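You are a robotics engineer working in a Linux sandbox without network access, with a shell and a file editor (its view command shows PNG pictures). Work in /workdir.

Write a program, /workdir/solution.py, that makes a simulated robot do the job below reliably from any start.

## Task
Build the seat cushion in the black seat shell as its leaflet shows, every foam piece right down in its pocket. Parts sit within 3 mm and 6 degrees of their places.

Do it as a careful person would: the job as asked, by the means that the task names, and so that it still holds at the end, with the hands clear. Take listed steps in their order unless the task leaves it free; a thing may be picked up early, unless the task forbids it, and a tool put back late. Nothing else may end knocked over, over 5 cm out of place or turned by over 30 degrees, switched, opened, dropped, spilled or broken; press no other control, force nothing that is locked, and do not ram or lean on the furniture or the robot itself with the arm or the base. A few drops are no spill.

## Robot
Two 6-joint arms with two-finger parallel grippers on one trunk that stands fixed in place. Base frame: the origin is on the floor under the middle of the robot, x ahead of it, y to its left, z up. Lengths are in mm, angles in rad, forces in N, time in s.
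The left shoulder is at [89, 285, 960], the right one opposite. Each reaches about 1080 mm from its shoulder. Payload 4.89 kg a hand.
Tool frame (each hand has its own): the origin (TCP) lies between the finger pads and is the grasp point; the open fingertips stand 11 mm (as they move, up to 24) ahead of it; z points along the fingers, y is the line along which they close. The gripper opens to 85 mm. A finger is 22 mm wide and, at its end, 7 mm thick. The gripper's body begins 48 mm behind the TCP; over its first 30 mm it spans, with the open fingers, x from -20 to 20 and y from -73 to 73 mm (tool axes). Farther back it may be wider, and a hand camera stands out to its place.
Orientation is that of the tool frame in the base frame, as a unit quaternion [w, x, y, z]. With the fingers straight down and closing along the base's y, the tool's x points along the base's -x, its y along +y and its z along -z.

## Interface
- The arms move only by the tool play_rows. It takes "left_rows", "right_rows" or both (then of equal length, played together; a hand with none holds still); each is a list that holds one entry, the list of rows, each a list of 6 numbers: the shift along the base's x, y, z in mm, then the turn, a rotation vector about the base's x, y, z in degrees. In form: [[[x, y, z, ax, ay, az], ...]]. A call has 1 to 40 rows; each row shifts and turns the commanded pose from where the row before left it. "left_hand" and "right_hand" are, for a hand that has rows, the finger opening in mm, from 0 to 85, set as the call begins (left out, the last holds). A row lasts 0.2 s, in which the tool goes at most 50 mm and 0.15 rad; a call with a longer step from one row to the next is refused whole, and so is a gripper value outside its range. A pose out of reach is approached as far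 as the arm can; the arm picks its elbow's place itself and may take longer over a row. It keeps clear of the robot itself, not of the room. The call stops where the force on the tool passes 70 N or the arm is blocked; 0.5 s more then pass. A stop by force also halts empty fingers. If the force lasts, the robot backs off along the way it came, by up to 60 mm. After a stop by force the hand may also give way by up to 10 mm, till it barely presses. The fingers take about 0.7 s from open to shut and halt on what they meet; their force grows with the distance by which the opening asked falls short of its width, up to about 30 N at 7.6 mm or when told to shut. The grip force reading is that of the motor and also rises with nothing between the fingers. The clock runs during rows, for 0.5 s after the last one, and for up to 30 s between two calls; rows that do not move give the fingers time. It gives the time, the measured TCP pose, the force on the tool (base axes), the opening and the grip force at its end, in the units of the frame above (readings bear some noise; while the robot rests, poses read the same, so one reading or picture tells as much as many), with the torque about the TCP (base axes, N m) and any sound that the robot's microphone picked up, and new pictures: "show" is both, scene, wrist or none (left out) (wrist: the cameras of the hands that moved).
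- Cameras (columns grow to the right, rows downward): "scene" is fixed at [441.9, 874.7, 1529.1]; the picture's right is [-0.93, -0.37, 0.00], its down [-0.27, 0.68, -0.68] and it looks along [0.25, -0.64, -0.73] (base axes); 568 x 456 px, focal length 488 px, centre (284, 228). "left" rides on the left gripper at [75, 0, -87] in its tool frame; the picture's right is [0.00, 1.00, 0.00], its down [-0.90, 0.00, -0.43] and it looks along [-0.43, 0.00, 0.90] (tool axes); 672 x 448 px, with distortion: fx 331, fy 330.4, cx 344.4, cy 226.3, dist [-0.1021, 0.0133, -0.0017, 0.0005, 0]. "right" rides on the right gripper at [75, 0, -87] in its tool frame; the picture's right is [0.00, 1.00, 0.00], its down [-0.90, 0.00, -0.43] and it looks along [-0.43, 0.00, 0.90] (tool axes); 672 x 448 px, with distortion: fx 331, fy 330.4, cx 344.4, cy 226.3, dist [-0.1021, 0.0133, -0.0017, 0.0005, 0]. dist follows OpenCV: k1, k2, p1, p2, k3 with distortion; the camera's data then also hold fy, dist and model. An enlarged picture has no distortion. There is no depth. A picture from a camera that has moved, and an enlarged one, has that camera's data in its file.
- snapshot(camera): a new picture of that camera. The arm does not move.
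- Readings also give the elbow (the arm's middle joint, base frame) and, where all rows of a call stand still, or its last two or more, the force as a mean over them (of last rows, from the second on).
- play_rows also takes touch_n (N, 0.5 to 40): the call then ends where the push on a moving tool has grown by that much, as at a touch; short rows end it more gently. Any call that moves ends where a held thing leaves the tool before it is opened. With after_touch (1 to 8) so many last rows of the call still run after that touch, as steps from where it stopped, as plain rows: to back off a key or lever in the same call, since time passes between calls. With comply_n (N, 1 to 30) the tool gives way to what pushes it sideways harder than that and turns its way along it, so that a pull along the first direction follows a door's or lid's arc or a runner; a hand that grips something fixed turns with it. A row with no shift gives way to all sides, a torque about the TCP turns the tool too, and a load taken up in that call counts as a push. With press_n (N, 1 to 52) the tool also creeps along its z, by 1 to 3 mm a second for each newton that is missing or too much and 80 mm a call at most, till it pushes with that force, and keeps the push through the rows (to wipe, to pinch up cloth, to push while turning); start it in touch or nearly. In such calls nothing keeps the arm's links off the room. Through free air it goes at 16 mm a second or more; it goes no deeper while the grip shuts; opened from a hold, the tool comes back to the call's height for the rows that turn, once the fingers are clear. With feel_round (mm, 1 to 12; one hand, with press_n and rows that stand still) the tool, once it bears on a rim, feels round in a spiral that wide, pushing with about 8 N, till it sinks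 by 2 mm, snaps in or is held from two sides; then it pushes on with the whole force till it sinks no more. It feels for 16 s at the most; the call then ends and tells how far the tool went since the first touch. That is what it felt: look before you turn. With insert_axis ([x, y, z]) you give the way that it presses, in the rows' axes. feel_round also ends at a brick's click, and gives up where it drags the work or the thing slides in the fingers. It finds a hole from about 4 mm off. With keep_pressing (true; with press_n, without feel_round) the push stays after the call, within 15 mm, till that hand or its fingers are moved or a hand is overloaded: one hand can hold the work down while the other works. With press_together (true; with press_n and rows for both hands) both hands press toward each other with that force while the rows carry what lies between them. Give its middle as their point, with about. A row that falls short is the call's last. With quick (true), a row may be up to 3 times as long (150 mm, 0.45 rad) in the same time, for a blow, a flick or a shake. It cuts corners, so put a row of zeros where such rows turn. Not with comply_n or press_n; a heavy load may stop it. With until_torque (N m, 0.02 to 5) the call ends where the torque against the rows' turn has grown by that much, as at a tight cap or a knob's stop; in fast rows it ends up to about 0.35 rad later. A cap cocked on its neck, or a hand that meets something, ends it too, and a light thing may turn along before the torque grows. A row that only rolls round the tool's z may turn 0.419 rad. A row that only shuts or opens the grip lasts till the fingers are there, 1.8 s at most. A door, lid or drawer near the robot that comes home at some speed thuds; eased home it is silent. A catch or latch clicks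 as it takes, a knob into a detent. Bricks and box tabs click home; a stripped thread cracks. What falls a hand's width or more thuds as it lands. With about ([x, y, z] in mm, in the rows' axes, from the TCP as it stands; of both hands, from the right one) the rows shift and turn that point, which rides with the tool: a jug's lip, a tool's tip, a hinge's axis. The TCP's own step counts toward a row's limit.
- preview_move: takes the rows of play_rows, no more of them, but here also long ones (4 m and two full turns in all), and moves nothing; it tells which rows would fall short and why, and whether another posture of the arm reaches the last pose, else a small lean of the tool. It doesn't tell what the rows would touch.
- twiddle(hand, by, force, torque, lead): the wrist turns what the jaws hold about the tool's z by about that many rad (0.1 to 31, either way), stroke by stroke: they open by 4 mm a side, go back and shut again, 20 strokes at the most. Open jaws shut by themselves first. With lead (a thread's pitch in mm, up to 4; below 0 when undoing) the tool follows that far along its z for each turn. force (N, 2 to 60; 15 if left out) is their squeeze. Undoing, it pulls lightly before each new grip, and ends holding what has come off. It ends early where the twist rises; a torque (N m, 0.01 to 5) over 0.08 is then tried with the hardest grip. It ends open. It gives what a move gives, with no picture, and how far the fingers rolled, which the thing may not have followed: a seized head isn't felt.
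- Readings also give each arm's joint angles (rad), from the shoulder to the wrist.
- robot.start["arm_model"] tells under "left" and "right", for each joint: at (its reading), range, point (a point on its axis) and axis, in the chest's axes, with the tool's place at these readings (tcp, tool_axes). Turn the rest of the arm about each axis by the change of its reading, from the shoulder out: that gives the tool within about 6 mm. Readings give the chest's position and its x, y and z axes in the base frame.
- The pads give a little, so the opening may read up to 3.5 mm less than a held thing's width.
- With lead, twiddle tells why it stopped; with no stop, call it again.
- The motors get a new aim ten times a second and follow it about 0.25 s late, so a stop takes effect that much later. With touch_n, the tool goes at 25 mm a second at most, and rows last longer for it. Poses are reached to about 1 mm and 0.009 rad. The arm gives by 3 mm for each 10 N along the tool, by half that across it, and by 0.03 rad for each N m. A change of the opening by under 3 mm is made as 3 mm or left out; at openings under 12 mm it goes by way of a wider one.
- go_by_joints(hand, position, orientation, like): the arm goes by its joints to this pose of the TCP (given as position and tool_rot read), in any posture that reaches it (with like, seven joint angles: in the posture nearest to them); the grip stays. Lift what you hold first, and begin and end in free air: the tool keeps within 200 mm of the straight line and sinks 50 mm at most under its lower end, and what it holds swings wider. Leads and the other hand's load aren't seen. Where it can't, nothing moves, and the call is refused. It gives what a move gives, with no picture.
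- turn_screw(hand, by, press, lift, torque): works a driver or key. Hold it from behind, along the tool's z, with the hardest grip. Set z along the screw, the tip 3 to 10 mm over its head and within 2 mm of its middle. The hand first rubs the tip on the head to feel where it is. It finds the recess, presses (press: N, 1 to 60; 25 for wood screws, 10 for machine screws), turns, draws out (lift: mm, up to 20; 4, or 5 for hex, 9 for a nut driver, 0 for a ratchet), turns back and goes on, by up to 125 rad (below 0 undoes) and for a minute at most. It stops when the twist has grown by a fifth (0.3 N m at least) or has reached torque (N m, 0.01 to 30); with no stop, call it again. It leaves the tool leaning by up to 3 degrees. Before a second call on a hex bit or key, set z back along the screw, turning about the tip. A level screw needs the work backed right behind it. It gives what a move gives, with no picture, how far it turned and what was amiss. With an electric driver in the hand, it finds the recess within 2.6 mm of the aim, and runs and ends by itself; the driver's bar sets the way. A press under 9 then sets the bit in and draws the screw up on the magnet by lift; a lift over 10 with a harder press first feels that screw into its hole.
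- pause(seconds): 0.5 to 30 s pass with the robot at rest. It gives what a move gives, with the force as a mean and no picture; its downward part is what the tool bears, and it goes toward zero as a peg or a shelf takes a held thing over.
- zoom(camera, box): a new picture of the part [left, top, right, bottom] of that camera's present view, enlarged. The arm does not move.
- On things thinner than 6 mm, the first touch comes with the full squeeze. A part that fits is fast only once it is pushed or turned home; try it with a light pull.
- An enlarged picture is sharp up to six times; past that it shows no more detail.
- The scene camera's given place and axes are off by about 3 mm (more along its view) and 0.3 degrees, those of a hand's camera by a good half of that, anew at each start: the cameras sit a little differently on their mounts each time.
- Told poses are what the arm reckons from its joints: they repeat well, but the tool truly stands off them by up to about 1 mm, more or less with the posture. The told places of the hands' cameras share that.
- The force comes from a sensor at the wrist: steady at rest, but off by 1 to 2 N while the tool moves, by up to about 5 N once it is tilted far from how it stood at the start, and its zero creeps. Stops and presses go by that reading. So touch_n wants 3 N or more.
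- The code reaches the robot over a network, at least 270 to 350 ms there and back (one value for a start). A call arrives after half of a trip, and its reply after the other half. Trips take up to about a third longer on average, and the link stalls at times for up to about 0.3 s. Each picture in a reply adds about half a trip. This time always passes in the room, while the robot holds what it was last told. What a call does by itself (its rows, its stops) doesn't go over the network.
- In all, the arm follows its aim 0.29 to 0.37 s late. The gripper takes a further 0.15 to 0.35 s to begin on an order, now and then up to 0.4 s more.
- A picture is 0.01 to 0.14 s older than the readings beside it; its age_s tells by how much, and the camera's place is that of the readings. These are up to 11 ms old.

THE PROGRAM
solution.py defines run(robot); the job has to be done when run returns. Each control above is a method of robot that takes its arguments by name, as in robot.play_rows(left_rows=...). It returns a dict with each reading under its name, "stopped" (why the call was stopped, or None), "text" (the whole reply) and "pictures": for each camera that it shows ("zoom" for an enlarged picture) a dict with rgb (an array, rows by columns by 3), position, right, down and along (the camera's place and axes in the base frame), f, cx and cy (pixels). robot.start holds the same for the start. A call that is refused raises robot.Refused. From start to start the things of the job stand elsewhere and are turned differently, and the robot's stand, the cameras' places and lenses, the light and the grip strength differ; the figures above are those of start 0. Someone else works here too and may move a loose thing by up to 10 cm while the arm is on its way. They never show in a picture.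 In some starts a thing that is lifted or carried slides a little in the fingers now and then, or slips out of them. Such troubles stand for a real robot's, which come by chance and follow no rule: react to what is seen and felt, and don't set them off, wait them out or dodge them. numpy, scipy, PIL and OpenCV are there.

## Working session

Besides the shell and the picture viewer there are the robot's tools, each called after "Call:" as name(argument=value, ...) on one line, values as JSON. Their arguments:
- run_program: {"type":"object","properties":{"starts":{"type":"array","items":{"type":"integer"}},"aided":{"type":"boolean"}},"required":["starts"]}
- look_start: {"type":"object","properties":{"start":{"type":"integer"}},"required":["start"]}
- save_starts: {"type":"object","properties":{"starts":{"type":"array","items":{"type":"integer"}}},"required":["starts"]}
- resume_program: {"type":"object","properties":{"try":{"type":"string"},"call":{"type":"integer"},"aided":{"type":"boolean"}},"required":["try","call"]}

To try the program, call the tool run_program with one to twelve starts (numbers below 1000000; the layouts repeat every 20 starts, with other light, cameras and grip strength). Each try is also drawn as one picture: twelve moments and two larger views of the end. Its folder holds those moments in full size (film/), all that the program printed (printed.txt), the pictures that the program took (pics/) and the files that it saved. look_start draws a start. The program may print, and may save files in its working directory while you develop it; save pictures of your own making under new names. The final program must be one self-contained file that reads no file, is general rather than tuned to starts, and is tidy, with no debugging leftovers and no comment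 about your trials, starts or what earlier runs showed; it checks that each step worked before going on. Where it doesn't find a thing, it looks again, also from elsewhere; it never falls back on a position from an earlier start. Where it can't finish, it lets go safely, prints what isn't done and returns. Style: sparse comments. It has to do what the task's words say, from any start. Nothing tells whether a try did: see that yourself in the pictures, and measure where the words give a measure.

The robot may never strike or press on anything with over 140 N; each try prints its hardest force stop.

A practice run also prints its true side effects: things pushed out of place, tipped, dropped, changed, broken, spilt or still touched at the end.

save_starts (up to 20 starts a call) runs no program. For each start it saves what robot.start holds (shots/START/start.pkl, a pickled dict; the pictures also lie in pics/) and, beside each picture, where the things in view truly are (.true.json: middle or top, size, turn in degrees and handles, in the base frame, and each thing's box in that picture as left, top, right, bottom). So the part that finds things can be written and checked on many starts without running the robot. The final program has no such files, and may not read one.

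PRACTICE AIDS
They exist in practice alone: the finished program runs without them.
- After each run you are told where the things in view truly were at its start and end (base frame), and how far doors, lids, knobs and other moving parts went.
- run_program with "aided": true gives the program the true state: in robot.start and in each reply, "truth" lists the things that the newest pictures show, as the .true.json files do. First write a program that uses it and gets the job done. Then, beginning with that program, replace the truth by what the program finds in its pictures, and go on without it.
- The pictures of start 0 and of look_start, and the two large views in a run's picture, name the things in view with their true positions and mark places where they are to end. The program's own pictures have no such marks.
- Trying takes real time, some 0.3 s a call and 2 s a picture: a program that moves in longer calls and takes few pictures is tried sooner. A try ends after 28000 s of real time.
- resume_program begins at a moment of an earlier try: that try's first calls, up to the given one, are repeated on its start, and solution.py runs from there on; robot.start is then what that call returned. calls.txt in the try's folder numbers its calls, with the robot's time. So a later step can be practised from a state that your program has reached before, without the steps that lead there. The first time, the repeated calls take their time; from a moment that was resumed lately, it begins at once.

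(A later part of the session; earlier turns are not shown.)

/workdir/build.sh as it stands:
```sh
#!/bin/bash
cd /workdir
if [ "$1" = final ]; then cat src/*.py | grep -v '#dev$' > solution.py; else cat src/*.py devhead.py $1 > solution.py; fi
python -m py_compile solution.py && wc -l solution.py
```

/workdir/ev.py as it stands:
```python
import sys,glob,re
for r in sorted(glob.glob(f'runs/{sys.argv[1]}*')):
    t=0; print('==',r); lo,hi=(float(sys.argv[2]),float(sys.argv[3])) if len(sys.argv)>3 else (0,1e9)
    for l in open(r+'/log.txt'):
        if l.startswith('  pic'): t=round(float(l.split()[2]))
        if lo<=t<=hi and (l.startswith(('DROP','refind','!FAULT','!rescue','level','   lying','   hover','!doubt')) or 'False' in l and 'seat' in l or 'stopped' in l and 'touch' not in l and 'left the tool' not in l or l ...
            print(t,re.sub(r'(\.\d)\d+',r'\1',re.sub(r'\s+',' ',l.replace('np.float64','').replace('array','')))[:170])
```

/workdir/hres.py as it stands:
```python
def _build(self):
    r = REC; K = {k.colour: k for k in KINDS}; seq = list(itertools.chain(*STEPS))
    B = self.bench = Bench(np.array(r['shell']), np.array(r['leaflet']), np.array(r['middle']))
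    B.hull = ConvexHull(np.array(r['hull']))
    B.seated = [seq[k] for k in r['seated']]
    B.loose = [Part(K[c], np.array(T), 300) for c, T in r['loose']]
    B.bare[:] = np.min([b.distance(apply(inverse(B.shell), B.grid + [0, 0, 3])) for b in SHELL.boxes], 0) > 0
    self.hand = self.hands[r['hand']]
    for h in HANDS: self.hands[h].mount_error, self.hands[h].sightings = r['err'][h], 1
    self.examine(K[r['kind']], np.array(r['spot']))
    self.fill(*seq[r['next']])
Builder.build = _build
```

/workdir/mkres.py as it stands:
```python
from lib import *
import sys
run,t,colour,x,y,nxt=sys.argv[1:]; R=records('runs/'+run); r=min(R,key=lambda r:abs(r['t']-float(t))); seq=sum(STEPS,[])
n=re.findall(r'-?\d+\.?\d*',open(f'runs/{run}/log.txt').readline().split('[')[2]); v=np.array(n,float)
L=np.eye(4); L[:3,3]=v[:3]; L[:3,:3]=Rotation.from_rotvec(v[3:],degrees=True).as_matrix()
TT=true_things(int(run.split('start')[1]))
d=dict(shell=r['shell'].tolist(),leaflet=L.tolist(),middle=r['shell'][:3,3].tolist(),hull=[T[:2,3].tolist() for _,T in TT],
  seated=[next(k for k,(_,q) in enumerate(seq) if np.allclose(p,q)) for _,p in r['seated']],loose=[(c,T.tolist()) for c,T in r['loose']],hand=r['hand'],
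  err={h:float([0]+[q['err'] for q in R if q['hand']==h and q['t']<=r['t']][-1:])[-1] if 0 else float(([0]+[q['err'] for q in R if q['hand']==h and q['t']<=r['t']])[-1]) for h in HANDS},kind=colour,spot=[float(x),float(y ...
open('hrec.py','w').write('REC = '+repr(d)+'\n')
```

```bash
cd /workdir && for r in runs/023*; do echo $r; grep -h '^!FAULT\|^!rescue\|^!drag\|set down\|dragged' $r/log.txt | sed 's/np.float64//; s/array//g; s/  */ /g' | cut -c1-120 | head -36; done
```

```text
runs/023_start341
!FAULT askew grey
!FAULT askew grey
!FAULT askew orange
!rescue orange lean 14.59 ('right', ([491.51, 157.85, 793.3 , -0.46, 0. ]), 0, 46, 85)
!rescue orange lean 13.98 ('right', ([491.48, 154.44, 805.23, -1.46, 0. ]), 0, 46, 85)
 set down 4.91 [551.97 -80. 794.59 0. 0.15] False
runs/023_start349
!FAULT drop grey 0.84 0
!rescue grey lean 90.8 ('left', ([745.71, 106.38, 774.87, 3.86, 0. ]), 2, 82, 85)
!rescue grey lean 91.51 ('right', ([745.76, 106.21, 774.82, 3.49, 0. ]), 2, 82, 85)
 set down 1.81 [497.59 179.64 759.69 -30. 3.27] True
!rescue grey lean 90.99 ('right', ([456.96, 203.76, 758.5 , 150.71, 40. ]), 1, 82, 85)
 set down 1.55 [591.04 364.01 777.35 -60. -50. ] True
!rescue grey lean 92.96 ('left', ([603.6 , 380.16, 794.34, 29.69, -60. ]), 0, 22, (52.0000000000001))
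 set down -1.59 [505.56 418. 802.99 0. 22.96] False
!FAULT askew grey
!rescue grey lean 6.5 ('right', ([680.72, -10.49, 804.56, -0.13, -10. ]), 0, 22, (32.19072117429459))
 set down -0.5 [ 791.65 -192. 794.2 0. -16.5 ] False
!FAULT askew orange
!rescue orange lean 15.18 ('right', ([541.53, 123.91, 792.75, 0.07, 0. ]), 0, 46, 85)
```

```bash
cd /workdir && python ev.py 023_start349 0 2000 all | grep "close\|refind\|level" | cut -c1-130 | head; grep " 26[45]\.[0-9] s" runs/022_start341/calls.txt; grep " 45[89]\.[0-9] s" runs/022_start349/calls.txt; python mkres.py 022_start341 265 grey 628 330 12 && ./build.sh "hrec.py hres.py"
```

```text
7 close [624.2 179.2 740.5 0.0 0.0 -88.9] 0.9 424 
7 level 740.5 739.9 [-1.2 -0.1 1.2] 
21 close [627.9 173.3 740.0 -0.0 -0.0 -91.0] 0.3 129 
21 close [626.9 122.9 740.5 0.0 0.0 -90.9] 0.9 415 
21 level 740.5 739.9 [-1.5 0.1 1.1] 
35 close [627. 122.8 740.6 0.0 0.0 -91.0] 0.9 411 
557 refind [628.4 120.5 739.9 -0. -0. -90.8] [628.3 121.5 740.1 0.1 0.0 -90.9] 0.9 408 
694 refind [628.2 121.1 739.9 -0. -0. -90.9] [628.3 121.3 739.9 0.0 -0. -90.9] 0.9 437 
91 265.4 s play_rows
152 458.6 s play_rows
1885 solution.py
```

Call:
resume_program(try="022_start341", call=91)

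```text
start 341: the program ran to its end; ended at 1074 s after 246 calls; force stops 0; side effects: none; picture: runs/024_start341/film.png
truly, at the start (base frame, mm): black seat shell middle [579.0, 160.0, 748.0], turned -90.0 degrees; green foam cell middle [555.0, 376.0, 768.0], turned 83.0 degrees; blue foam cell middle [562.0, 451.0, 765.0], turned -86.0 degrees; green foam cell middle [664.0, -146.0, 768.0], turned -102.0 degrees; green foam cell middle [644.0, 426.0, 768.0], turned 107.0 degrees; green foam cell middle [660.0, -44.0, 768.0], turned 158.0 degrees; yellow foam cell middle [461.0, 423.0, 762.0], turned 38.0 degrees; blue foam cell middle [466.0, 537.0, 765.0], turned -44.0 degrees; green foam cell middle [778.0, 74.0, 768.0], turned -155.0 degrees; blue foam cell middle [565.0, 546.0, 765.0], turned -161.0 degrees; yellow foam cell middle [768.0, -38.0, 762.0], turned -29.0 degrees; yellow foam cell middle [769.0, 207.0, 762.0], turned -6.0 degrees; blue foam cell middle [735.0, 528.0, 765.0], turned -18.0 degrees; grey hip guide middle [417.0, 90.0, 781.0], turned 14.0 degrees; grey hip guide middle [542.0, -115.0, 781.0], turned -86.0 degrees; orange knee pommel middle [867.0, -199.0, 782.0], turned 0.0 degrees
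truly, at the end (base frame, mm): black seat shell middle [579.0, 160.0, 748.0], turned -90.0 degrees; green foam cell middle [600.0, 73.0, 774.0], turned 90.0 degrees; blue foam cell middle [658.0, 247.0, 771.0], turned -90.0 degrees; green foam cell middle [664.0, -146.0, 768.0], turned -102.0 degrees; green foam cell middle [629.0, 460.0, 768.0], turned 90.0 degrees; green foam cell middle [600.0, 247.0, 774.0], turned -180.0 degrees; yellow foam cell middle [461.0, 423.0, 762.0], turned 38.0 degrees; blue foam cell middle [466.0, 537.0, 765.0], turned -44.0 degrees; green foam cell middle [778.0, 74.0, 768.0], turned -155.0 degrees; blue foam cell middle [658.0, 72.0, 771.0], turned 180.0 degrees; yellow foam cell middle [768.0, -38.0, 762.0], turned -29.0 degrees; yellow foam cell middle [769.0, 207.0, 762.0], turned -6.0 degrees; blue foam cell middle [735.0, 528.0, 765.0], turned -18.0 degrees; grey hip guide middle [417.0, 90.0, 781.0], turned 14.0 degrees; grey hip guide middle [629.0, 290.0, 787.0], turned -90.0 degrees; orange knee pommel middle [867.0, -199.0, 782.0], turned 0.0 degrees
```

```bash
cd /workdir && grep -h '^!FAULT\|^!rescue\|^!drag\|set down\|dragged\|seat ' runs/024*/log.txt | sed 's/np.float64//; s/array//g; s/  */ /g' | cut -c1-130 | head -36; python mkres.py 022_start349 458.6 grey 484 98 13 && ./build.sh "hrec.py hres.py"
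```

```text
!rescue grey lean 106.81 None
!drag None
!rescue green lean 0.0 ('left', ([644.6 , 426.96, 780.19, 16.91, 0. ]), 0, 36, (66.00000000000006))
 set down -0.29 [629.23 461.12 780.19 0. 0. ] False
!rescue grey lean 106.7 None
!drag ['left', ([628.71, 342.36, 796.34, 0. , 0. ]), ([ 0., 40., 0.])]
 dragged [ -1.11 39.64 -10.84 0.23 -0. ] [-0.6 -0.4 0.2]
!rescue grey lean 106.52 None
!drag ['left', ([629.45, 346.23, 795.47, -60. , 0. ]), ([ 0., 40., 0.])]
 dragged [-0.35 40.67 -9.97 -0.26 -0.21] [-0.5 -0.4 0.2]
!rescue grey lean 105.57 None
!drag ['left', ([629.16, 346.75, 795.34, 60. , 0. ]), ([ 0., 40., 0.])]
 dragged [-0.16 40.15 -7.24 -0.1 -0.06] [-0.4 -0.6 0.9]
!rescue grey lean 105.99 None
!drag ['left', ([629.41, 346.62, 795.41, 0. , 0. ]), ([ 0., 40., 0.])]
 dragged [ 0.29 39.68 -7.91 -0. 0. ] [ 0.2 -0.6 0.5]
!rescue grey lean 105.91 None
!drag ['left', ([629.43, 346.58, 795.74, -60. , 0. ]), ([ 0., 40., 0.])]
 dragged [-0.13 39.72 -6.24 0.25 0.24] [ 0.1 -0.9 0.6]
!rescue grey lean 105.89 None
!drag ['left', ([629.46, 346.67, 795.72, 0. , 0. ]), ([ 0., 40., 0.])]
 dragged [ 0.44 39.43 -10.32 -0. -0.23] [ 0.2 -1. 0.8]
!rescue grey lean 105.62 None
!drag ['left', ([629.43, 346.7 , 795.43, 60. , 0. ]), ([ 0., 40., 0.])]
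 dragged [-0.33 40.1 -8.23 -0.1 0.14] [-0.5 0.2 0.6]
!rescue grey lean 105.75 None
!drag ['left', ([629.61, 346.7 , 795.76, -60. , 0. ]), ([ 0., 40., 0.])]
 dragged [ 0.29 40.5 -7.56 -0.1 0. ] [-0.2 0. 0.1]
!rescue grey lean 106.03 None
!drag ['left', ([629.51, 346.77, 795.65, 60. , 0. ]), ([ 0., 40., 0.])]
 dragged [-0.51 40.13 -9.45 -0.1 0. ] [-0.6 -0.7 0.4]
!rescue grey lean 106.32 None
!drag ['left', ([629.54, 347.12, 796.26, 0. , 0. ]), ([ 0., 40., 0.])]
 dragged [ 0.26 39.78 -9.46 0. 0.11] [-0.3 0.1 0.7]
!rescue grey lean 106.16 None
!drag ['left', ([629.57, 347.28, 795.88, -60. , 0. ]), ([ 0., 40., 0.])]
1885 solution.py
```

Call:
resume_program(try="022_start349", call=152)

```text
start 349: the program ran to its end; ended at 783 s after 84 calls; force stops 0; side effects: cushion guide on the floor; picture: runs/025_start349/film.png
truly, at the start (base frame, mm): black seat shell middle [626.0, 177.0, 748.0], turned -89.0 degrees; green foam cell middle [491.0, 387.0, 768.0], turned 180.0 degrees; blue foam cell middle [677.0, 507.0, 765.0], turned 35.0 degrees; green foam cell middle [825.0, -82.0, 768.0], turned 36.0 degrees; green foam cell middle [508.0, 538.0, 768.0], turned -157.0 degrees; green foam cell middle [489.0, -32.0, 768.0], turned 155.0 degrees; yellow foam cell middle [466.0, 307.0, 762.0], turned 4.0 degrees; blue foam cell middle [803.0, 276.0, 765.0], turned -139.0 degrees; blue foam cell middle [567.0, 396.0, 765.0], turned 70.0 degrees; yellow foam cell middle [606.0, -100.0, 762.0], turned -99.0 degrees; yellow foam cell middle [718.0, 416.0, 762.0], turned 119.0 degrees; blue foam cell middle [815.0, 474.0, 765.0], turned -121.0 degrees; grey hip guide middle [838.0, -219.0, 781.0], turned -54.0 degrees; grey hip guide middle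 [692.0, -173.0, 781.0], turned 92.0 degrees; orange knee pommel middle [720.0, -82.0, 782.0], turned 94.0 degrees; blue bearing carton middle [535.0, -310.0, 749.0], turned -89.0 degrees
truly, at the end (base frame, mm): black seat shell middle [626.0, 178.0, 748.0], turned -89.0 degrees; green foam cell middle [649.0, 92.0, 774.0], turned -179.0 degrees; blue foam cell middle [677.0, 507.0, 765.0], turned 35.0 degrees; green foam cell middle [825.0, -82.0, 768.0], turned 36.0 degrees; green foam cell middle [508.0, 538.0, 768.0], turned -157.0 degrees; green foam cell middle [489.0, -32.0, 768.0], turned 155.0 degrees; blue foam cell middle [703.0, 267.0, 771.0], turned -179.0 degrees; green foam cell middle [645.0, 266.0, 774.0], turned -89.0 degrees; blue foam cell middle [706.0, 93.0, 771.0], turned 91.0 degrees; yellow foam cell middle [598.0, -124.0, 762.0], turned -121.0 degrees; yellow foam cell middle [718.0, 416.0, 762.0], turned 119.0 degrees; blue foam cell middle [815.0, 474.0, 765.0], turned -121.0 degrees; grey hip guide middle [359.0, 260.0, 12.0], turned 77.0 degrees; grey hip guide middle [672.0, 310.0, 787.0], turned 91.0 degrees; orange knee pommel middle [746.0, -110.0, 757.0], turned 61.0 degrees; green valve carton middle [735.0, -310.0, 749.0], turned -95.0 degrees
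truly, parts that move: white spares box right side turns from 90 (shut) to 0 (open) degrees: 0 at the start, 0 to 0 on the way, 0 at the end
A hip guide has left the fingers; looking for it.
Not done: no hip guide was found. Not in their pockets: yellow cell, yellow cell, yellow cell, blue cell, green cell, blue cell, green cell, green cell, hip guide, knee pommel.
```

```bash
cd /workdir && grep -h '^!FAULT\|^!rescue\|^!drag\|set down\|dragged\|seat \|shut' runs/025*/log.txt | sed 's/np.float64//; s/array//g; s/  */ /g' | cut -c1-130 | head -36
```

```text
!rescue grey lean 92.96 ('left', ([482.9 , 85.84, 812.93, -89.49, -60. ]), 0, 22, (52.000000000000064))
 shut 24.3 39.1
```

```bash
cd /workdir; ls; ls src; cat build.sh; wc -l src/*.py; diff -r src src_021 | head -150
```

```text
__pycache__
build.sh
col.py
dev.py
devhead.py
ev.py
exp1.py
grid.py
h1.py
h2.py
h3.py
harness.py
hrec.py
hres.py
leaf.py
lib.py
mkres.py
mont.py
picat.py
pics
runs
shape.py
shellba.py
shots
solution.py
src
src_009
src_011
src_018
src_021
start0
sub.py
summ.py
t1.py
t10.py
t11.py
t12.py
t13.py
t14.py
t15.py
t16.py
t17.py
t18.py
t19.py
t2.py
t20.py
t3.py
t4.py
t5.py
t6.py
t7.py
t8.py
t9.py
tcov.py
tfind.py
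tplan.py
tr.py
tresc.py
view
xlib.py
a_base.py
b_model.py
c_view.py
d_find.py
e_arm.py
f_bench.py
g_plan.py
h_job.py
#!/bin/bash
cd /workdir
if [ "$1" = final ]; then cat src/*.py | grep -v '#dev$' > solution.py; else cat src/*.py devhead.py $1 > solution.py; fi
python -m py_compile solution.py && wc -l solution.py
   80 src/a_base.py
  115 src/b_model.py
  290 src/c_view.py
  222 src/d_find.py
  171 src/e_arm.py
  144 src/f_bench.py
  269 src/g_plan.py
  561 src/h_job.py
 1852 total
diff -r src/c_view.py src_021/c_view.py
83,84c83
<                     pixels = self.project(subdivide(rim, 10.0)[0])
<                     cv2.fillPoly(image, [np.round(pixels * 8).astype(np.int32)], 1, shift=3)
---
>                     cv2.fillPoly(image, [np.round(self.project(subdivide(rim, 10.0)[0]) * 8).astype(np.int32)], 1, shift=3)
diff -r src/d_find.py src_021/d_find.py
65c65
<     _, pixels, _ = outline(view, body.boxes, T, 7.0)
---
>     points, pixels, normals = outline(view, body.boxes, T, 7.0)
diff -r src/g_plan.py src_021/g_plan.py
62,63c62,63
<     for arm, high, margin in ((points, 175, 125), (joints, 225, 75)):
<         if (bench.beyond(arm[arm[:, 2] < bench.level + high]) > margin).any():
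---
>     for low, margin in ((points[points[:, 2] < bench.level + 175], 125), (joints[joints[:, 2] < bench.level + 225], 75)):
>         if (bench.beyond(low) > margin).any():
223,224c223
<         limit = MOVE_COST * (hold.moves + 1)
<         if cost < np.inf and best_spot(bench, hand, hold.load, part.T[:3, 3], but=part)[0] < limit:
---
>         if cost < np.inf and best_spot(bench, hand, hold.load, part.T[:3, 3], but=part)[0] < MOVE_COST * (hold.moves + 1):
diff -r src/h_job.py src_021/h_job.py
308c308
<         self.bench.loose = [p for p in self.bench.loose if p is not part]
---
>         self.bench.loose.remove(part)
351,354c351
<             if not self.drag(part):
<                 in_the_way = [p for p in bench.loose if p.sure and not p.stray and gap(p.T, part.T) < 160]
<                 for neighbour in sorted(in_the_way, key=lambda p: gap(p.T, part.T))[:1]:
<                     neighbour.stray = True
---
>             self.drag(part)
378c375
<         """Draws a lying part into the open with the fingertips on its top; returns whether there was a way to."""
---
>         """Draws a lying part that the fingers can't get round into the open, with their tips on its top."""
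382c379
<             return False
---
>             return
394d390
<         return True
402,403c398,399
<     def set_down(self, aim, part, early):
<         """Lowers the held part to the bench and lets it go, unless it touches more than early mm too soon."""
---
>     def set_down(self, aim, part):
>         """Lowers the held part to the bench and lets it go; returns whether it got down."""
411c407
<         if not touched or self.hand.T[2, 3] > aim[2] + early:
---
>         if not touched or self.hand.T[2, 3] > aim[2] + 16:
417c413
<         if part.stray or early > 16:
---
>         if part.stray:
424,425c420
<         # A part that touches too soon wherever it is tried has turned in the fingers.
<         for pocket, early in [(place, 16)] * 2 + [(None, 16)] + [(None, 55)] * 3:
---
>         for pocket in [place] * 2 + [None] * 4:
427c422
<             if aim is not None and self.set_down(aim, part, early):
---
>             if aim is not None and self.set_down(aim, part):
512d506
<                 print(f"A {fallen.name} has left the fingers; looking for it.")
555,556c549
<     except Exception as trouble:
<         log("!TROUBLE", __import__("traceback").format_exc().replace(";", ","))  #dev
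---
>     except (Unfinished, robot.Refused) as trouble:
```

```bash
cd /workdir; cat src/a_base.py src/b_model.py src/g_plan.py
```

```text
"""Builds the seat cushion: three rows of foam cells, two hip guides, the knee pommel.

Parts and shell are found by fitting their outlines in the hand cameras' pictures.
A pose is a 4 x 4 matrix in mm. A part's frame has its origin under the middle of
its foot, z up and y across the faces that the fingers take.
"""
import contextlib
import functools
import itertools
from dataclasses import dataclass, replace

import cv2
import numpy as np
from scipy.ndimage import uniform_filter
from scipy.spatial import ConvexHull
from scipy.spatial.transform import Rotation

HANDS = ("left", "right")
UP = np.array([0.0, 0.0, 1.0])


def pose(position=(0, 0, 0), yaw=0.0, pitch=0.0, roll=0.0):
    T = np.eye(4)
    T[:3, :3] = Rotation.from_euler("ZYX", [yaw, pitch, roll], degrees=True).as_matrix()
    T[:3, 3] = position
    return T


def apply(T, points):
    return np.asarray(points, float) @ T[:3, :3].T + T[:3, 3]


def inverse(T):
    return np.linalg.inv(T)


def shifted(T, by):
    T = T.copy()
    T[:3, 3] += by
    return T


def yaw_of(T):
    """Heading of a frame, taken from its y axis so that a pitch doesn't matter."""
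    return np.degrees(np.arctan2(-T[0, 1], T[1, 1]))


def lean_of(T):
    return np.degrees(np.arccos(np.clip(T[2, 2], -1, 1)))


def wrap(angle, period=360.0):
    return (angle + period / 2) % period - period / 2


def gap(A, B):
    return np.hypot(*(A[:2, 3] - B[:2, 3]))


@dataclass(frozen=True)
class Box:
    """A box with rounded edges."""
    middle: tuple
    size: tuple
    radius: float = 0.0

    def corners(self, inset=0.0):
        signs = np.array(list(itertools.product((-1, 1), repeat=3)))
        return self.middle + signs * (np.array(self.size) / 2 - inset)

    def distance(self, points):
        q = np.abs(points - self.middle) - (np.array(self.size) / 2 - self.radius)
        return np.linalg.norm(np.maximum(q, 0), axis=-1) + np.minimum(q.max(-1), 0) - self.radius


def slab(x, y, z, radius=0.0):
    lo, hi = np.sort(np.array([x, y, z], float), axis=1).T
    return Box(tuple((lo + hi) / 2), tuple(hi - lo), radius)


@dataclass(frozen=True, eq=False)
class Body:
    name: str
    colour: str
    boxes: tuple
    grip: float = 0.0   # height of the TCP over the foot
    turns: int = 1      # how many ways round it is the same
    step: float = 1.5

    @property
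    def height(self):
        return max(b.middle[2] + b.size[2] / 2 for b in self.boxes)

    @property
    def thickness(self):
        return self.boxes[1].size[1]

    @property
    def middle(self):
        return np.array([0, 0, 0.45 * self.height])


def foam(name, colour, foot, block, height, radius, grip, turns):
    boxes = (Box((0, 0, 7), (*foot, 14), 2), Box((0, 0, height / 2), (*block, height), radius))
    return Body(name, colour, boxes, grip, turns)


YELLOW = foam("yellow cell", "yellow", (52, 52), (36, 36), 44, 7, 44, 4)
BLUE = foam("blue cell", "blue", (52, 52), (36, 36), 50, 7, 44, 4)
GREEN = foam("green cell", "green", (52, 52), (36, 36), 56, 7, 45, 4)
GUIDE = foam("hip guide", "grey", (110, 24), (104, 22), 82, 10, 75, 2)
POMMEL = foam("knee pommel", "orange", (52, 36), (46, 32), 85, 14, 74, 2)
KINDS = (YELLOW, BLUE, GREEN, GUIDE, POMMEL)

# The shell's frame: x to the right and y to the back as in the leaflet's view from above.
PITCH, FLOOR, RIM = 58.0, 6.0, 17.0
BACK, SIDE, FRONT, TAB = 108.0, 146.0, -108.0, 29.0
SHELL = Body("shell", "black", (
    slab((-150.8, 150.8), (-69.6, 112.2), (0, 6.5), 2),
    slab((-33, 33), (-111.8, -60), (0, 6.5), 2),
    slab((-SIDE - 2.1, SIDE + 2.1), (BACK - 2 * PITCH - 2.1, BACK + 2.1), (0, RIM), 1),
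    slab((-2 * PITCH - 2.1, 2 * PITCH + 2.1), (BACK - 3 * PITCH - 2.1, BACK), (0, RIM), 1),
    slab((-TAB - 2.1, TAB + 2.1), (FRONT - 2.1, -60), (0, RIM), 1)), step=4.0)

# The leaflet's steps, each a list of (part, its place in the shell's frame).
ROWS = ((BLUE, YELLOW, YELLOW, BLUE), (GREEN, YELLOW, BLUE, GREEN), (GREEN, BLUE, GREEN, GREEN))
STEPS = [[(kind, pose(((i - 1.5) * PITCH, BACK - (j + 0.5) * PITCH, FLOOR))) for i, kind in enumerate(row)]
         for j, row in enumerate(ROWS)]
STEPS.append([(GUIDE, pose((side * (SIDE + 2 * PITCH) / 2, BACK - PITCH, FLOOR), 90)) for side in (-1, 1)])
STEPS.append([(POMMEL, pose((0, (BACK - 3 * PITCH + FRONT) / 2, FLOOR)))])


@functools.lru_cache(maxsize=None)
def sunk(kind):
    """What shows of a part that stands in its pocket."""
    foot, block = kind.boxes
    boxes = (Box((0, 0, 12), (*foot.size[:2], 4), 2), block)
    return Body(kind.name, kind.colour, boxes, kind.grip, kind.turns)


def on_bench(kind):
    """The part as it looks away from the shell, where its shaded sides can't be taken for that."""
    return replace(kind, colour="dim grey") if kind is GUIDE else kind


def rests(kind):
    """How a part can lie: (what is up in its frame, moves left till it stands, degrees it may be let go askew)."""
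    foot, block = kind.boxes
    found = [(UP, 0, 11 if kind is POMMEL else 20), (-UP, 2, 10)]
    for axis, sign in itertools.product((0, 1), (1, -1)):
        droop = (foot.size[axis] - block.size[axis]) / 2 / (kind.height - block.radius - foot.size[2])
        up = sign * np.eye(3)[axis] - droop * UP
        found.append((up / np.linalg.norm(up), *(((1, 0), (2, 15))[axis] if kind is GUIDE else (1, 25))))
    return found


def sits(kind, home, T):
    """Whether a part at T is right down in the pocket at home."""
    off = inverse(home) @ T
    x, y, z = apply(off, kind.middle) - kind.middle
    return np.hypot(x, y) < 4 and abs(z) < 3.2 and lean_of(off) < 3.8 and abs(wrap(yaw_of(off), 360 / kind.turns)) < 5


def ribs():
    runs = []
    for i, j in itertools.product(range(-2, 3), range(3)):
        runs.append(((i * PITCH, BACK - j * PITCH), (i * PITCH, BACK - (j + 1) * PITCH)))
    for i, j in itertools.product(range(-2, 2), range(1, 3)):
        runs.append(((i * PITCH, BACK - j * PITCH), ((i + 1) * PITCH, BACK - j * PITCH)))
    points, along = [], []
    for a, b in np.array(runs):
        for share in np.linspace(0.14, 0.86, 8):
            points.append([*(a + share * (b - a)), RIM - 1.3])
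            along.append([*(b - a) / PITCH, 0])
    return np.array(points), np.array(along)


RIB_POINTS, RIB_ALONG = ribs()

# The leaflet's stand: the sheet leans back along its own z.
LEAFLET = Body("leaflet", "white", (slab((0, 2), (-211, 211), (0, 300)),), step=9.0)
LEAFLET_LEAN = 30.5
LEAFLET_STAND = (slab((0, 170), (-211, 211), (0, 300)),)

# A hue is log(red / green), log(blue / green). Each colour has a hue relative to the wood's,
# a tolerance and a range of lightness relative to the wood's.
WOOD = (0.23, -0.35)
COLOURS = {"wood": ((0, 0), 0.19, -1, 9), "black": ((-0.19, 0.31), 0.2, -1, 0.78),
           "grey": ((-0.19, 0.31), 0.18, 0.45, 1.75), "dim grey": ((-0.19, 0.31), 0.2, 0.12, 1.75),
           "white": ((-0.19, 0.29), 0.17, 1.0, 9),
           "yellow": ((-0.03, -0.68), 0.27, 0.17, 9), "blue": ((-0.62, 0.72), 0.27, 0.14, 9),
           "green": ((-0.79, -0.24), 0.33, 0.14, 9), "orange": ((0.47, -0.6), 0.26, 0.14, 9)}
EDGE_NOISE = 1.0


MOVE_COST = 16.0
PAD = np.array([(x, 0, -back) for x in np.linspace(-9, 9, 5) for back in range(2, 37, 4)])
TOOL_SHIFTS = np.array([(x, 0, z) for x in range(-48, 49, 6) for z in range(-60, 31, 6)], float)


@dataclass
class Load:
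    kind: Body
    grip: np.ndarray   # the part's pose in the tool frame
    width: float

    def __post_init__(self):
        self.first_grip = self.grip


@dataclass
class Release:
    """A way to let a part go on the bench, given round the origin."""
    cost: float
    moves: int
    aim: np.ndarray
    rest: np.ndarray


@dataclass
class Hold:
    cost: float
    moves: int
    aim: np.ndarray
    span: float        # of what the fingers pass on their way down
    load: Load


@dataclass
class Plan:
    """One part taken by one hand to its pocket or, where that can't be done at once, to the bench."""
    cost: float
    part: Part
    hand: str
    start: np.ndarray
    aim: np.ndarray
    direct: bool


def ways_round(kind, T):
    return [T @ pose(yaw=k * 360 / kind.turns) for k in range(kind.turns)]


def grip_aim(kind, T, tilt):
    return tool(apply(T, [0, 0, kind.grip + 0.15 * abs(tilt)]), yaw_of(T), tilt)


def aim_cost(bench, hand, aim, width, ample, but=None):
    """How awkward it is to come down to this aim with the fingers so far open."""
    joints, obstacles = wrist_joints(hand, aim), bench.obstacles(but)
    if joints is None or not reaches(hand, at_height(aim, max(aim[2] + 100, bench.level + 185))):
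        return np.inf
    if joints[:, 2].min() < bench.level + 95 or clearance(joints, obstacles, 65) < 65:
        return np.inf
    points = apply(frame(aim), skin(gripper(width)))
    # What stands beside the bench isn't known, so the arm stays high there.
    for arm, high, margin in ((points, 175, 125), (joints, 225, 75)):
        if (bench.beyond(arm[arm[:, 2] < bench.level + high]) > margin).any():
            return np.inf
    room = clearance(points, obstacles)
    if room < 0.5:
        return np.inf
    failures = sum(h == hand and (np.abs(a - aim) < (20, 20, 10, 25, 15)).all() for h, a in bench.failed)
    return (aim[3] / 100) ** 2 + abs(aim[4]) / 20 + 0.4 * max(0.0, ample - room) + 2.5 * failures


def best_end(bench, hand, kind, grip, T, but=None):
    """(cost, pose) of the handiest way round to set a part that is held so into the pocket at T."""
    return min(((aim_cost(bench, hand, aim_of(end @ inverse(grip)), kind.thickness + RELEASE, 3, but), end)
                for end in ways_round(kind, T)), key=lambda option: option[0])


def lowest(boxes, T):
    return min(apply(T, box.corners(box.radius))[:, 2].min() - box.radius for box in boxes)


def settled(kind, T, level):
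    """The pose made true, if it is nearly one in which the part lies on the bench."""
    middle, turn = pose(apply(T, kind.middle)), np.eye(4)
    for up, moves, _ in rests(kind):
        turn[:3, :3] = Rotation.align_vectors([UP], [T[:3, :3] @ up])[0].as_matrix()
        true = middle @ turn @ inverse(middle) @ T
        over = lowest(kind.boxes, true) - level
        if moves and lean_of(turn) < 6 and over < 3:
            return shifted(true, -over * UP)
    return T


def on_origin(load, tilt):
    """The aim at which the held part touches the level plane through the origin, its middle over that."""
    T = frame(tool((0, 0, 0), 0, tilt)) @ load.grip
    return tool((*-apply(T, load.kind.middle)[:2], -lowest(load.kind.boxes, T)), 0, tilt)


def releases(load):
    found = []
    for up, moves, play in rests(load.kind):
        x, y, z = load.grip[:3, :3] @ up
        true = np.degrees(np.arctan2(-x, -z))
        for share in (0, 0.5, 1) if play and abs(true) > 30 else (0,):
            tilt = true - np.sign(true) * share * play
            if abs(y) < 0.2 and TILTS[0] <= tilt <= TILTS[-1]:
                aim = on_origin(load, tilt)
                if lowest(gripper(load.width), frame(aim)) > 4:
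                    cost = MOVE_COST * moves + abs(tilt) / 20 + 1.5 * share ** 2
                    found.append(Release(cost, moves, aim, frame(on_origin(load, true)) @ load.grip))
    return sorted(found, key=lambda release: release.cost)


def firm_shifts(kind, box, grip, width, F, level):
    """A few (pad share, shift of the tool from F) at which the pads lie on the box and nothing else touches."""
    pads = apply(inverse(grip), TOOL_SHIFTS[:, None] + PAD + [0, 0, fingertip(width)])
    share = (box.distance(pads) < -0.4 * box.radius).mean(1)
    usable = (share >= 0.25) & (TOOL_SHIFTS @ F[2, :3] + lowest(gripper(width), F) > level + 2.5)
    share, shifts = share[usable], TOOL_SHIFTS[usable]
    points = apply(grip, skin(kind.boxes)) - shifts[:, None] - [0, 0, 3]
    free = np.min([part.distance(points).min(1) for part in gripper(width + 5)], axis=0) > 0.3
    chosen = []
    for k in np.argsort(0.002 * np.linalg.norm(shifts, axis=1) - share):
        if free[k] and all(np.linalg.norm(F[:3, :3] @ (shifts[k] - s) / [25, 25, 7]) > 1 for _, s in chosen):
            chosen.append((share[k], shifts[k]))
    return chosen[:4]


def holds(kind, T, level):
    """Ways to take a part however it lies, those first that leave it most nearly standing."""
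    found = []
    for box, axis, sign in itertools.product(kind.boxes, range(3), (1, -1)):
        across, width, middle = sign * T[:3, axis], box.size[axis], apply(T, box.middle)
        if abs(across[2]) > 0.6 or not 20 < width < 83 or (axis == 2 and kind is not GUIDE):
            continue
        yaw, askew = np.degrees([np.arctan2(-across[0], across[1]), np.arcsin(across[2])])
        # The squeeze turns the part square to the fingers.
        squared = pose(middle, yaw, roll=-askew) @ inverse(pose(middle, yaw)) @ T
        surface = apply(T, skin((box,)))
        for tilt in TILTS:
            F = frame(tool(middle, yaw, tilt))
            for share, shift in firm_shifts(kind, box, inverse(F) @ squared, width, F, level):
                aim = tool(apply(F, shift), yaw, tilt)
                load = Load(kind, inverse(frame(aim)) @ squared, width)
                sides = (surface[surface[:, 2] > lowest(gripper(width), frame(aim))] - middle) @ F[:3, 1]
                aim[:3] += F[:3, 1] * (sides.min() + sides.max()) / 2
                for release in releases(load)[:1]:
                    cost = release.cost + 3 * (1 - share) + abs(askew) / 10 + (box is kind.boxes[0])
                    found.append(Hold(cost, release.moves, aim, np.ptp(sides), load))
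    return sorted(found, key=lambda hold: hold.cost)


def best_spot(bench, hand, load, near, place=None, but=None):
    """(cost, aim, part) to set the held part on the bench, as upright as can be and handy for its next move."""
    kind, opening = load.kind, min(load.width + OPENING, 85)
    straight = inverse(frame(grip_aim(kind, np.eye(4), 0)))
    finishers = [h for h in HANDS
                 if place is None or best_end(bench, h, kind, straight, bench.shell @ place, but)[0] < np.inf]
    spots = bench.free_spots(kind)
    best = (np.inf, None, None)
    for release in releases(load):
        if release.cost >= best[0]:
            break
        nexts = [h for h in holds(kind, release.rest, 0) if h.moves < release.moves] if release.moves else []

        def handy(spot, yaw):
            if not release.moves:
                return any(reaches(h, tool(spot + [40, 0, 150])) for h in finishers)
            return any(aim_cost(bench, h, placed(n.aim, spot, yaw), min(n.span + OPENING, 85), 0, but) < np.inf
                       for n in nexts[:24] for h in HANDS)

        options = [(release.cost + 0.03 * k + np.hypot(*(spot - near)[:2]) / 500, spot, yaw)
                   for k, spot in enumerate(spots) for yaw in range(-150, 151, 30)]
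        for cost, spot, yaw in sorted(options, key=lambda option: option[0] + (option[2] / 100) ** 2):
            if cost + (yaw / 100) ** 2 + abs(release.aim[4]) / 20 >= best[0]:
                break
            aim = placed(release.aim, spot, yaw)
            cost += aim_cost(bench, hand, aim, opening, 8, but)
            if cost < best[0] and handy(spot, yaw):
                best = (cost, aim, Part(kind, pose(spot, yaw) @ release.rest, 300, release.moves > 0))
    return best


def make_plan(bench, kind, place, tools):
    """The cheapest way to get a part of this kind to that place; tools are the hands' present aims."""
    grips = []
    for part, hand in itertools.product([p for p in bench.loose if p.kind is kind and p.sure and not p.stray], HANDS):
        for start, tilt in itertools.product(ways_round(kind, part.T), (0, 10, 20, 30)):
            aim = grip_aim(kind, start, tilt)
            cost = aim_cost(bench, hand, aim, kind.thickness + OPENING, 7, part)
            cost += np.linalg.norm(aim[:2] - tools[hand][:2]) / 300 + abs(aim[3] - tools[hand][3]) / 300
            if cost < np.inf:
                grips.append((cost + part.seen_from / 600, part, hand, start, aim))
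    grips.sort(key=lambda g: g[0])
    plans = []
    for cost, part, hand, start, aim in grips:
        if aim[4] == 0:
            cost += best_end(bench, hand, kind, inverse(frame(aim)) @ start, bench.shell @ place, part)[0]
            if cost < np.inf:
                plans.append(Plan(cost, part, hand, start, aim, True))
    if plans:
        return min(plans, key=lambda plan: plan.cost)
    for cost, part, hand, start, aim in grips:
        load = Load(kind, inverse(frame(aim)) @ start, kind.thickness)
        cost += best_spot(bench, hand, load, part.T[:3, 3], place, part)[0]
        if cost < np.inf:
            return Plan(cost, part, hand, start, aim, False)
    return None


def plan_rescue(bench, part, in_use):
    """(hand, hold, opening) to take a stray part, or None."""
    options = []
    ways = holds(part.kind, part.T, bench.level) + holds(part.kind, part.T, bench.level + RIM)
    for hold, hand in itertools.product(ways, HANDS):
        if hold.span < 87 and aim_cost(bench, hand, hold.aim, hold.span, 0, part) < np.inf:
            for extra in (30, 18, 10):
                opening = min(hold.span + extra, 85)
                cost = hold.cost + aim_cost(bench, hand, hold.aim, opening, 6, part) + (30 - extra) / 15
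                options.append((cost + 0.5 * (hand != in_use), hand, hold, opening))
    for cost, hand, hold, opening in sorted(options, key=lambda option: option[0])[:60]:
        limit = MOVE_COST * (hold.moves + 1)
        if cost < np.inf and best_spot(bench, hand, hold.load, part.T[:3, 3], but=part)[0] < limit:
            return hand, hold, opening
    return None


def plan_drag(bench, part):
    """(hand, aim on its top, shift) to draw a lying part over the bench to where it has more room, or None."""
    points, normal = apply(part.T, skin(part.kind.boxes)), max(part.T[:3, :3].T, key=lambda axis: abs(axis[2]))
    # A part that leans on something is pressed on its low side.
    spot = apply(part.T, part.kind.middle) + np.clip(60 * normal * normal[2], -15, 15)
    top = points[np.hypot(*(points - spot)[:, :2].T) < 12, 2].max()
    fallen, others = np.minimum(points, [np.inf, np.inf, bench.level + 10]), bench.obstacles(part)
    tightest, farthest = min(clearance(points, others), 4) - 1.5, max(bench.beyond(points).max(), 30)
    options = []
    for far, heading in itertools.product((40, 70, 100, 130), range(0, 360, 30)):
        shift = apply(pose(yaw=heading), [far, 0, 0])
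        room = clearance(fallen + shift, others, 40)
        if room < 8 or bench.beyond(points + shift).max() > farthest \
                or any(clearance(points + share * shift, others) < tightest for share in np.linspace(0, 1, far // 5)):
            continue
        for hand, yaw in itertools.product(HANDS, (0, -60, 60)):
            aim = tool((*spot[:2], top + fingertip(0)), yaw)
            cost = sum(aim_cost(bench, hand, aim + [*share * shift, 0, 0], 0, 5, part) for share in (0, 0.5, 1))
            options.append((cost + far / 10 - room / 2, hand, aim, shift))
    cost, *way = min(options, key=lambda option: option[0], default=(np.inf,))
    return way if cost < np.inf else None


def route(bench, hand, start, end, floor, riding):
    """Aims that lead up to floor, across within reach and round the leaflet to end."""
    first = at_height(start, max(start[2], floor))
    options = []
    for back, turn in itertools.product(range(0, 301, 50), range(3)):
        a, b = (np.array([min(p[0], max(first[0], end[0]) - back), *p[1:]]) for p in (first, end))
        # The hand turns on the way across, before it or after it.
        way = [first, a, (a, np.r_[a[:3], b[3:]], np.r_[b[:3], a[3:]])[turn], b, end]
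        way = [first] + [q for p, q in zip(way, way[1:]) if (p != q).any()]
        stations = [first] + [s for pair in zip(way, way[1:]) for s in np.linspace(*pair, 12)]
        room = [clearance(apply(frame(s), riding), bench.stand()) for s in stations]
        tight = min(room) < min(25, room[0] - 2, room[-1] - 2)
        short = reaches(hand, first) and reaches(hand, end) and not all(reaches(hand, s) for s in stations)
        options.append((-min(room) if tight else -np.inf, short, back, turn, way))
        if not (tight or short):
            break
    way = min(options)[-1]
    return way if first[2] > start[2] + 1 else way[1:]
```

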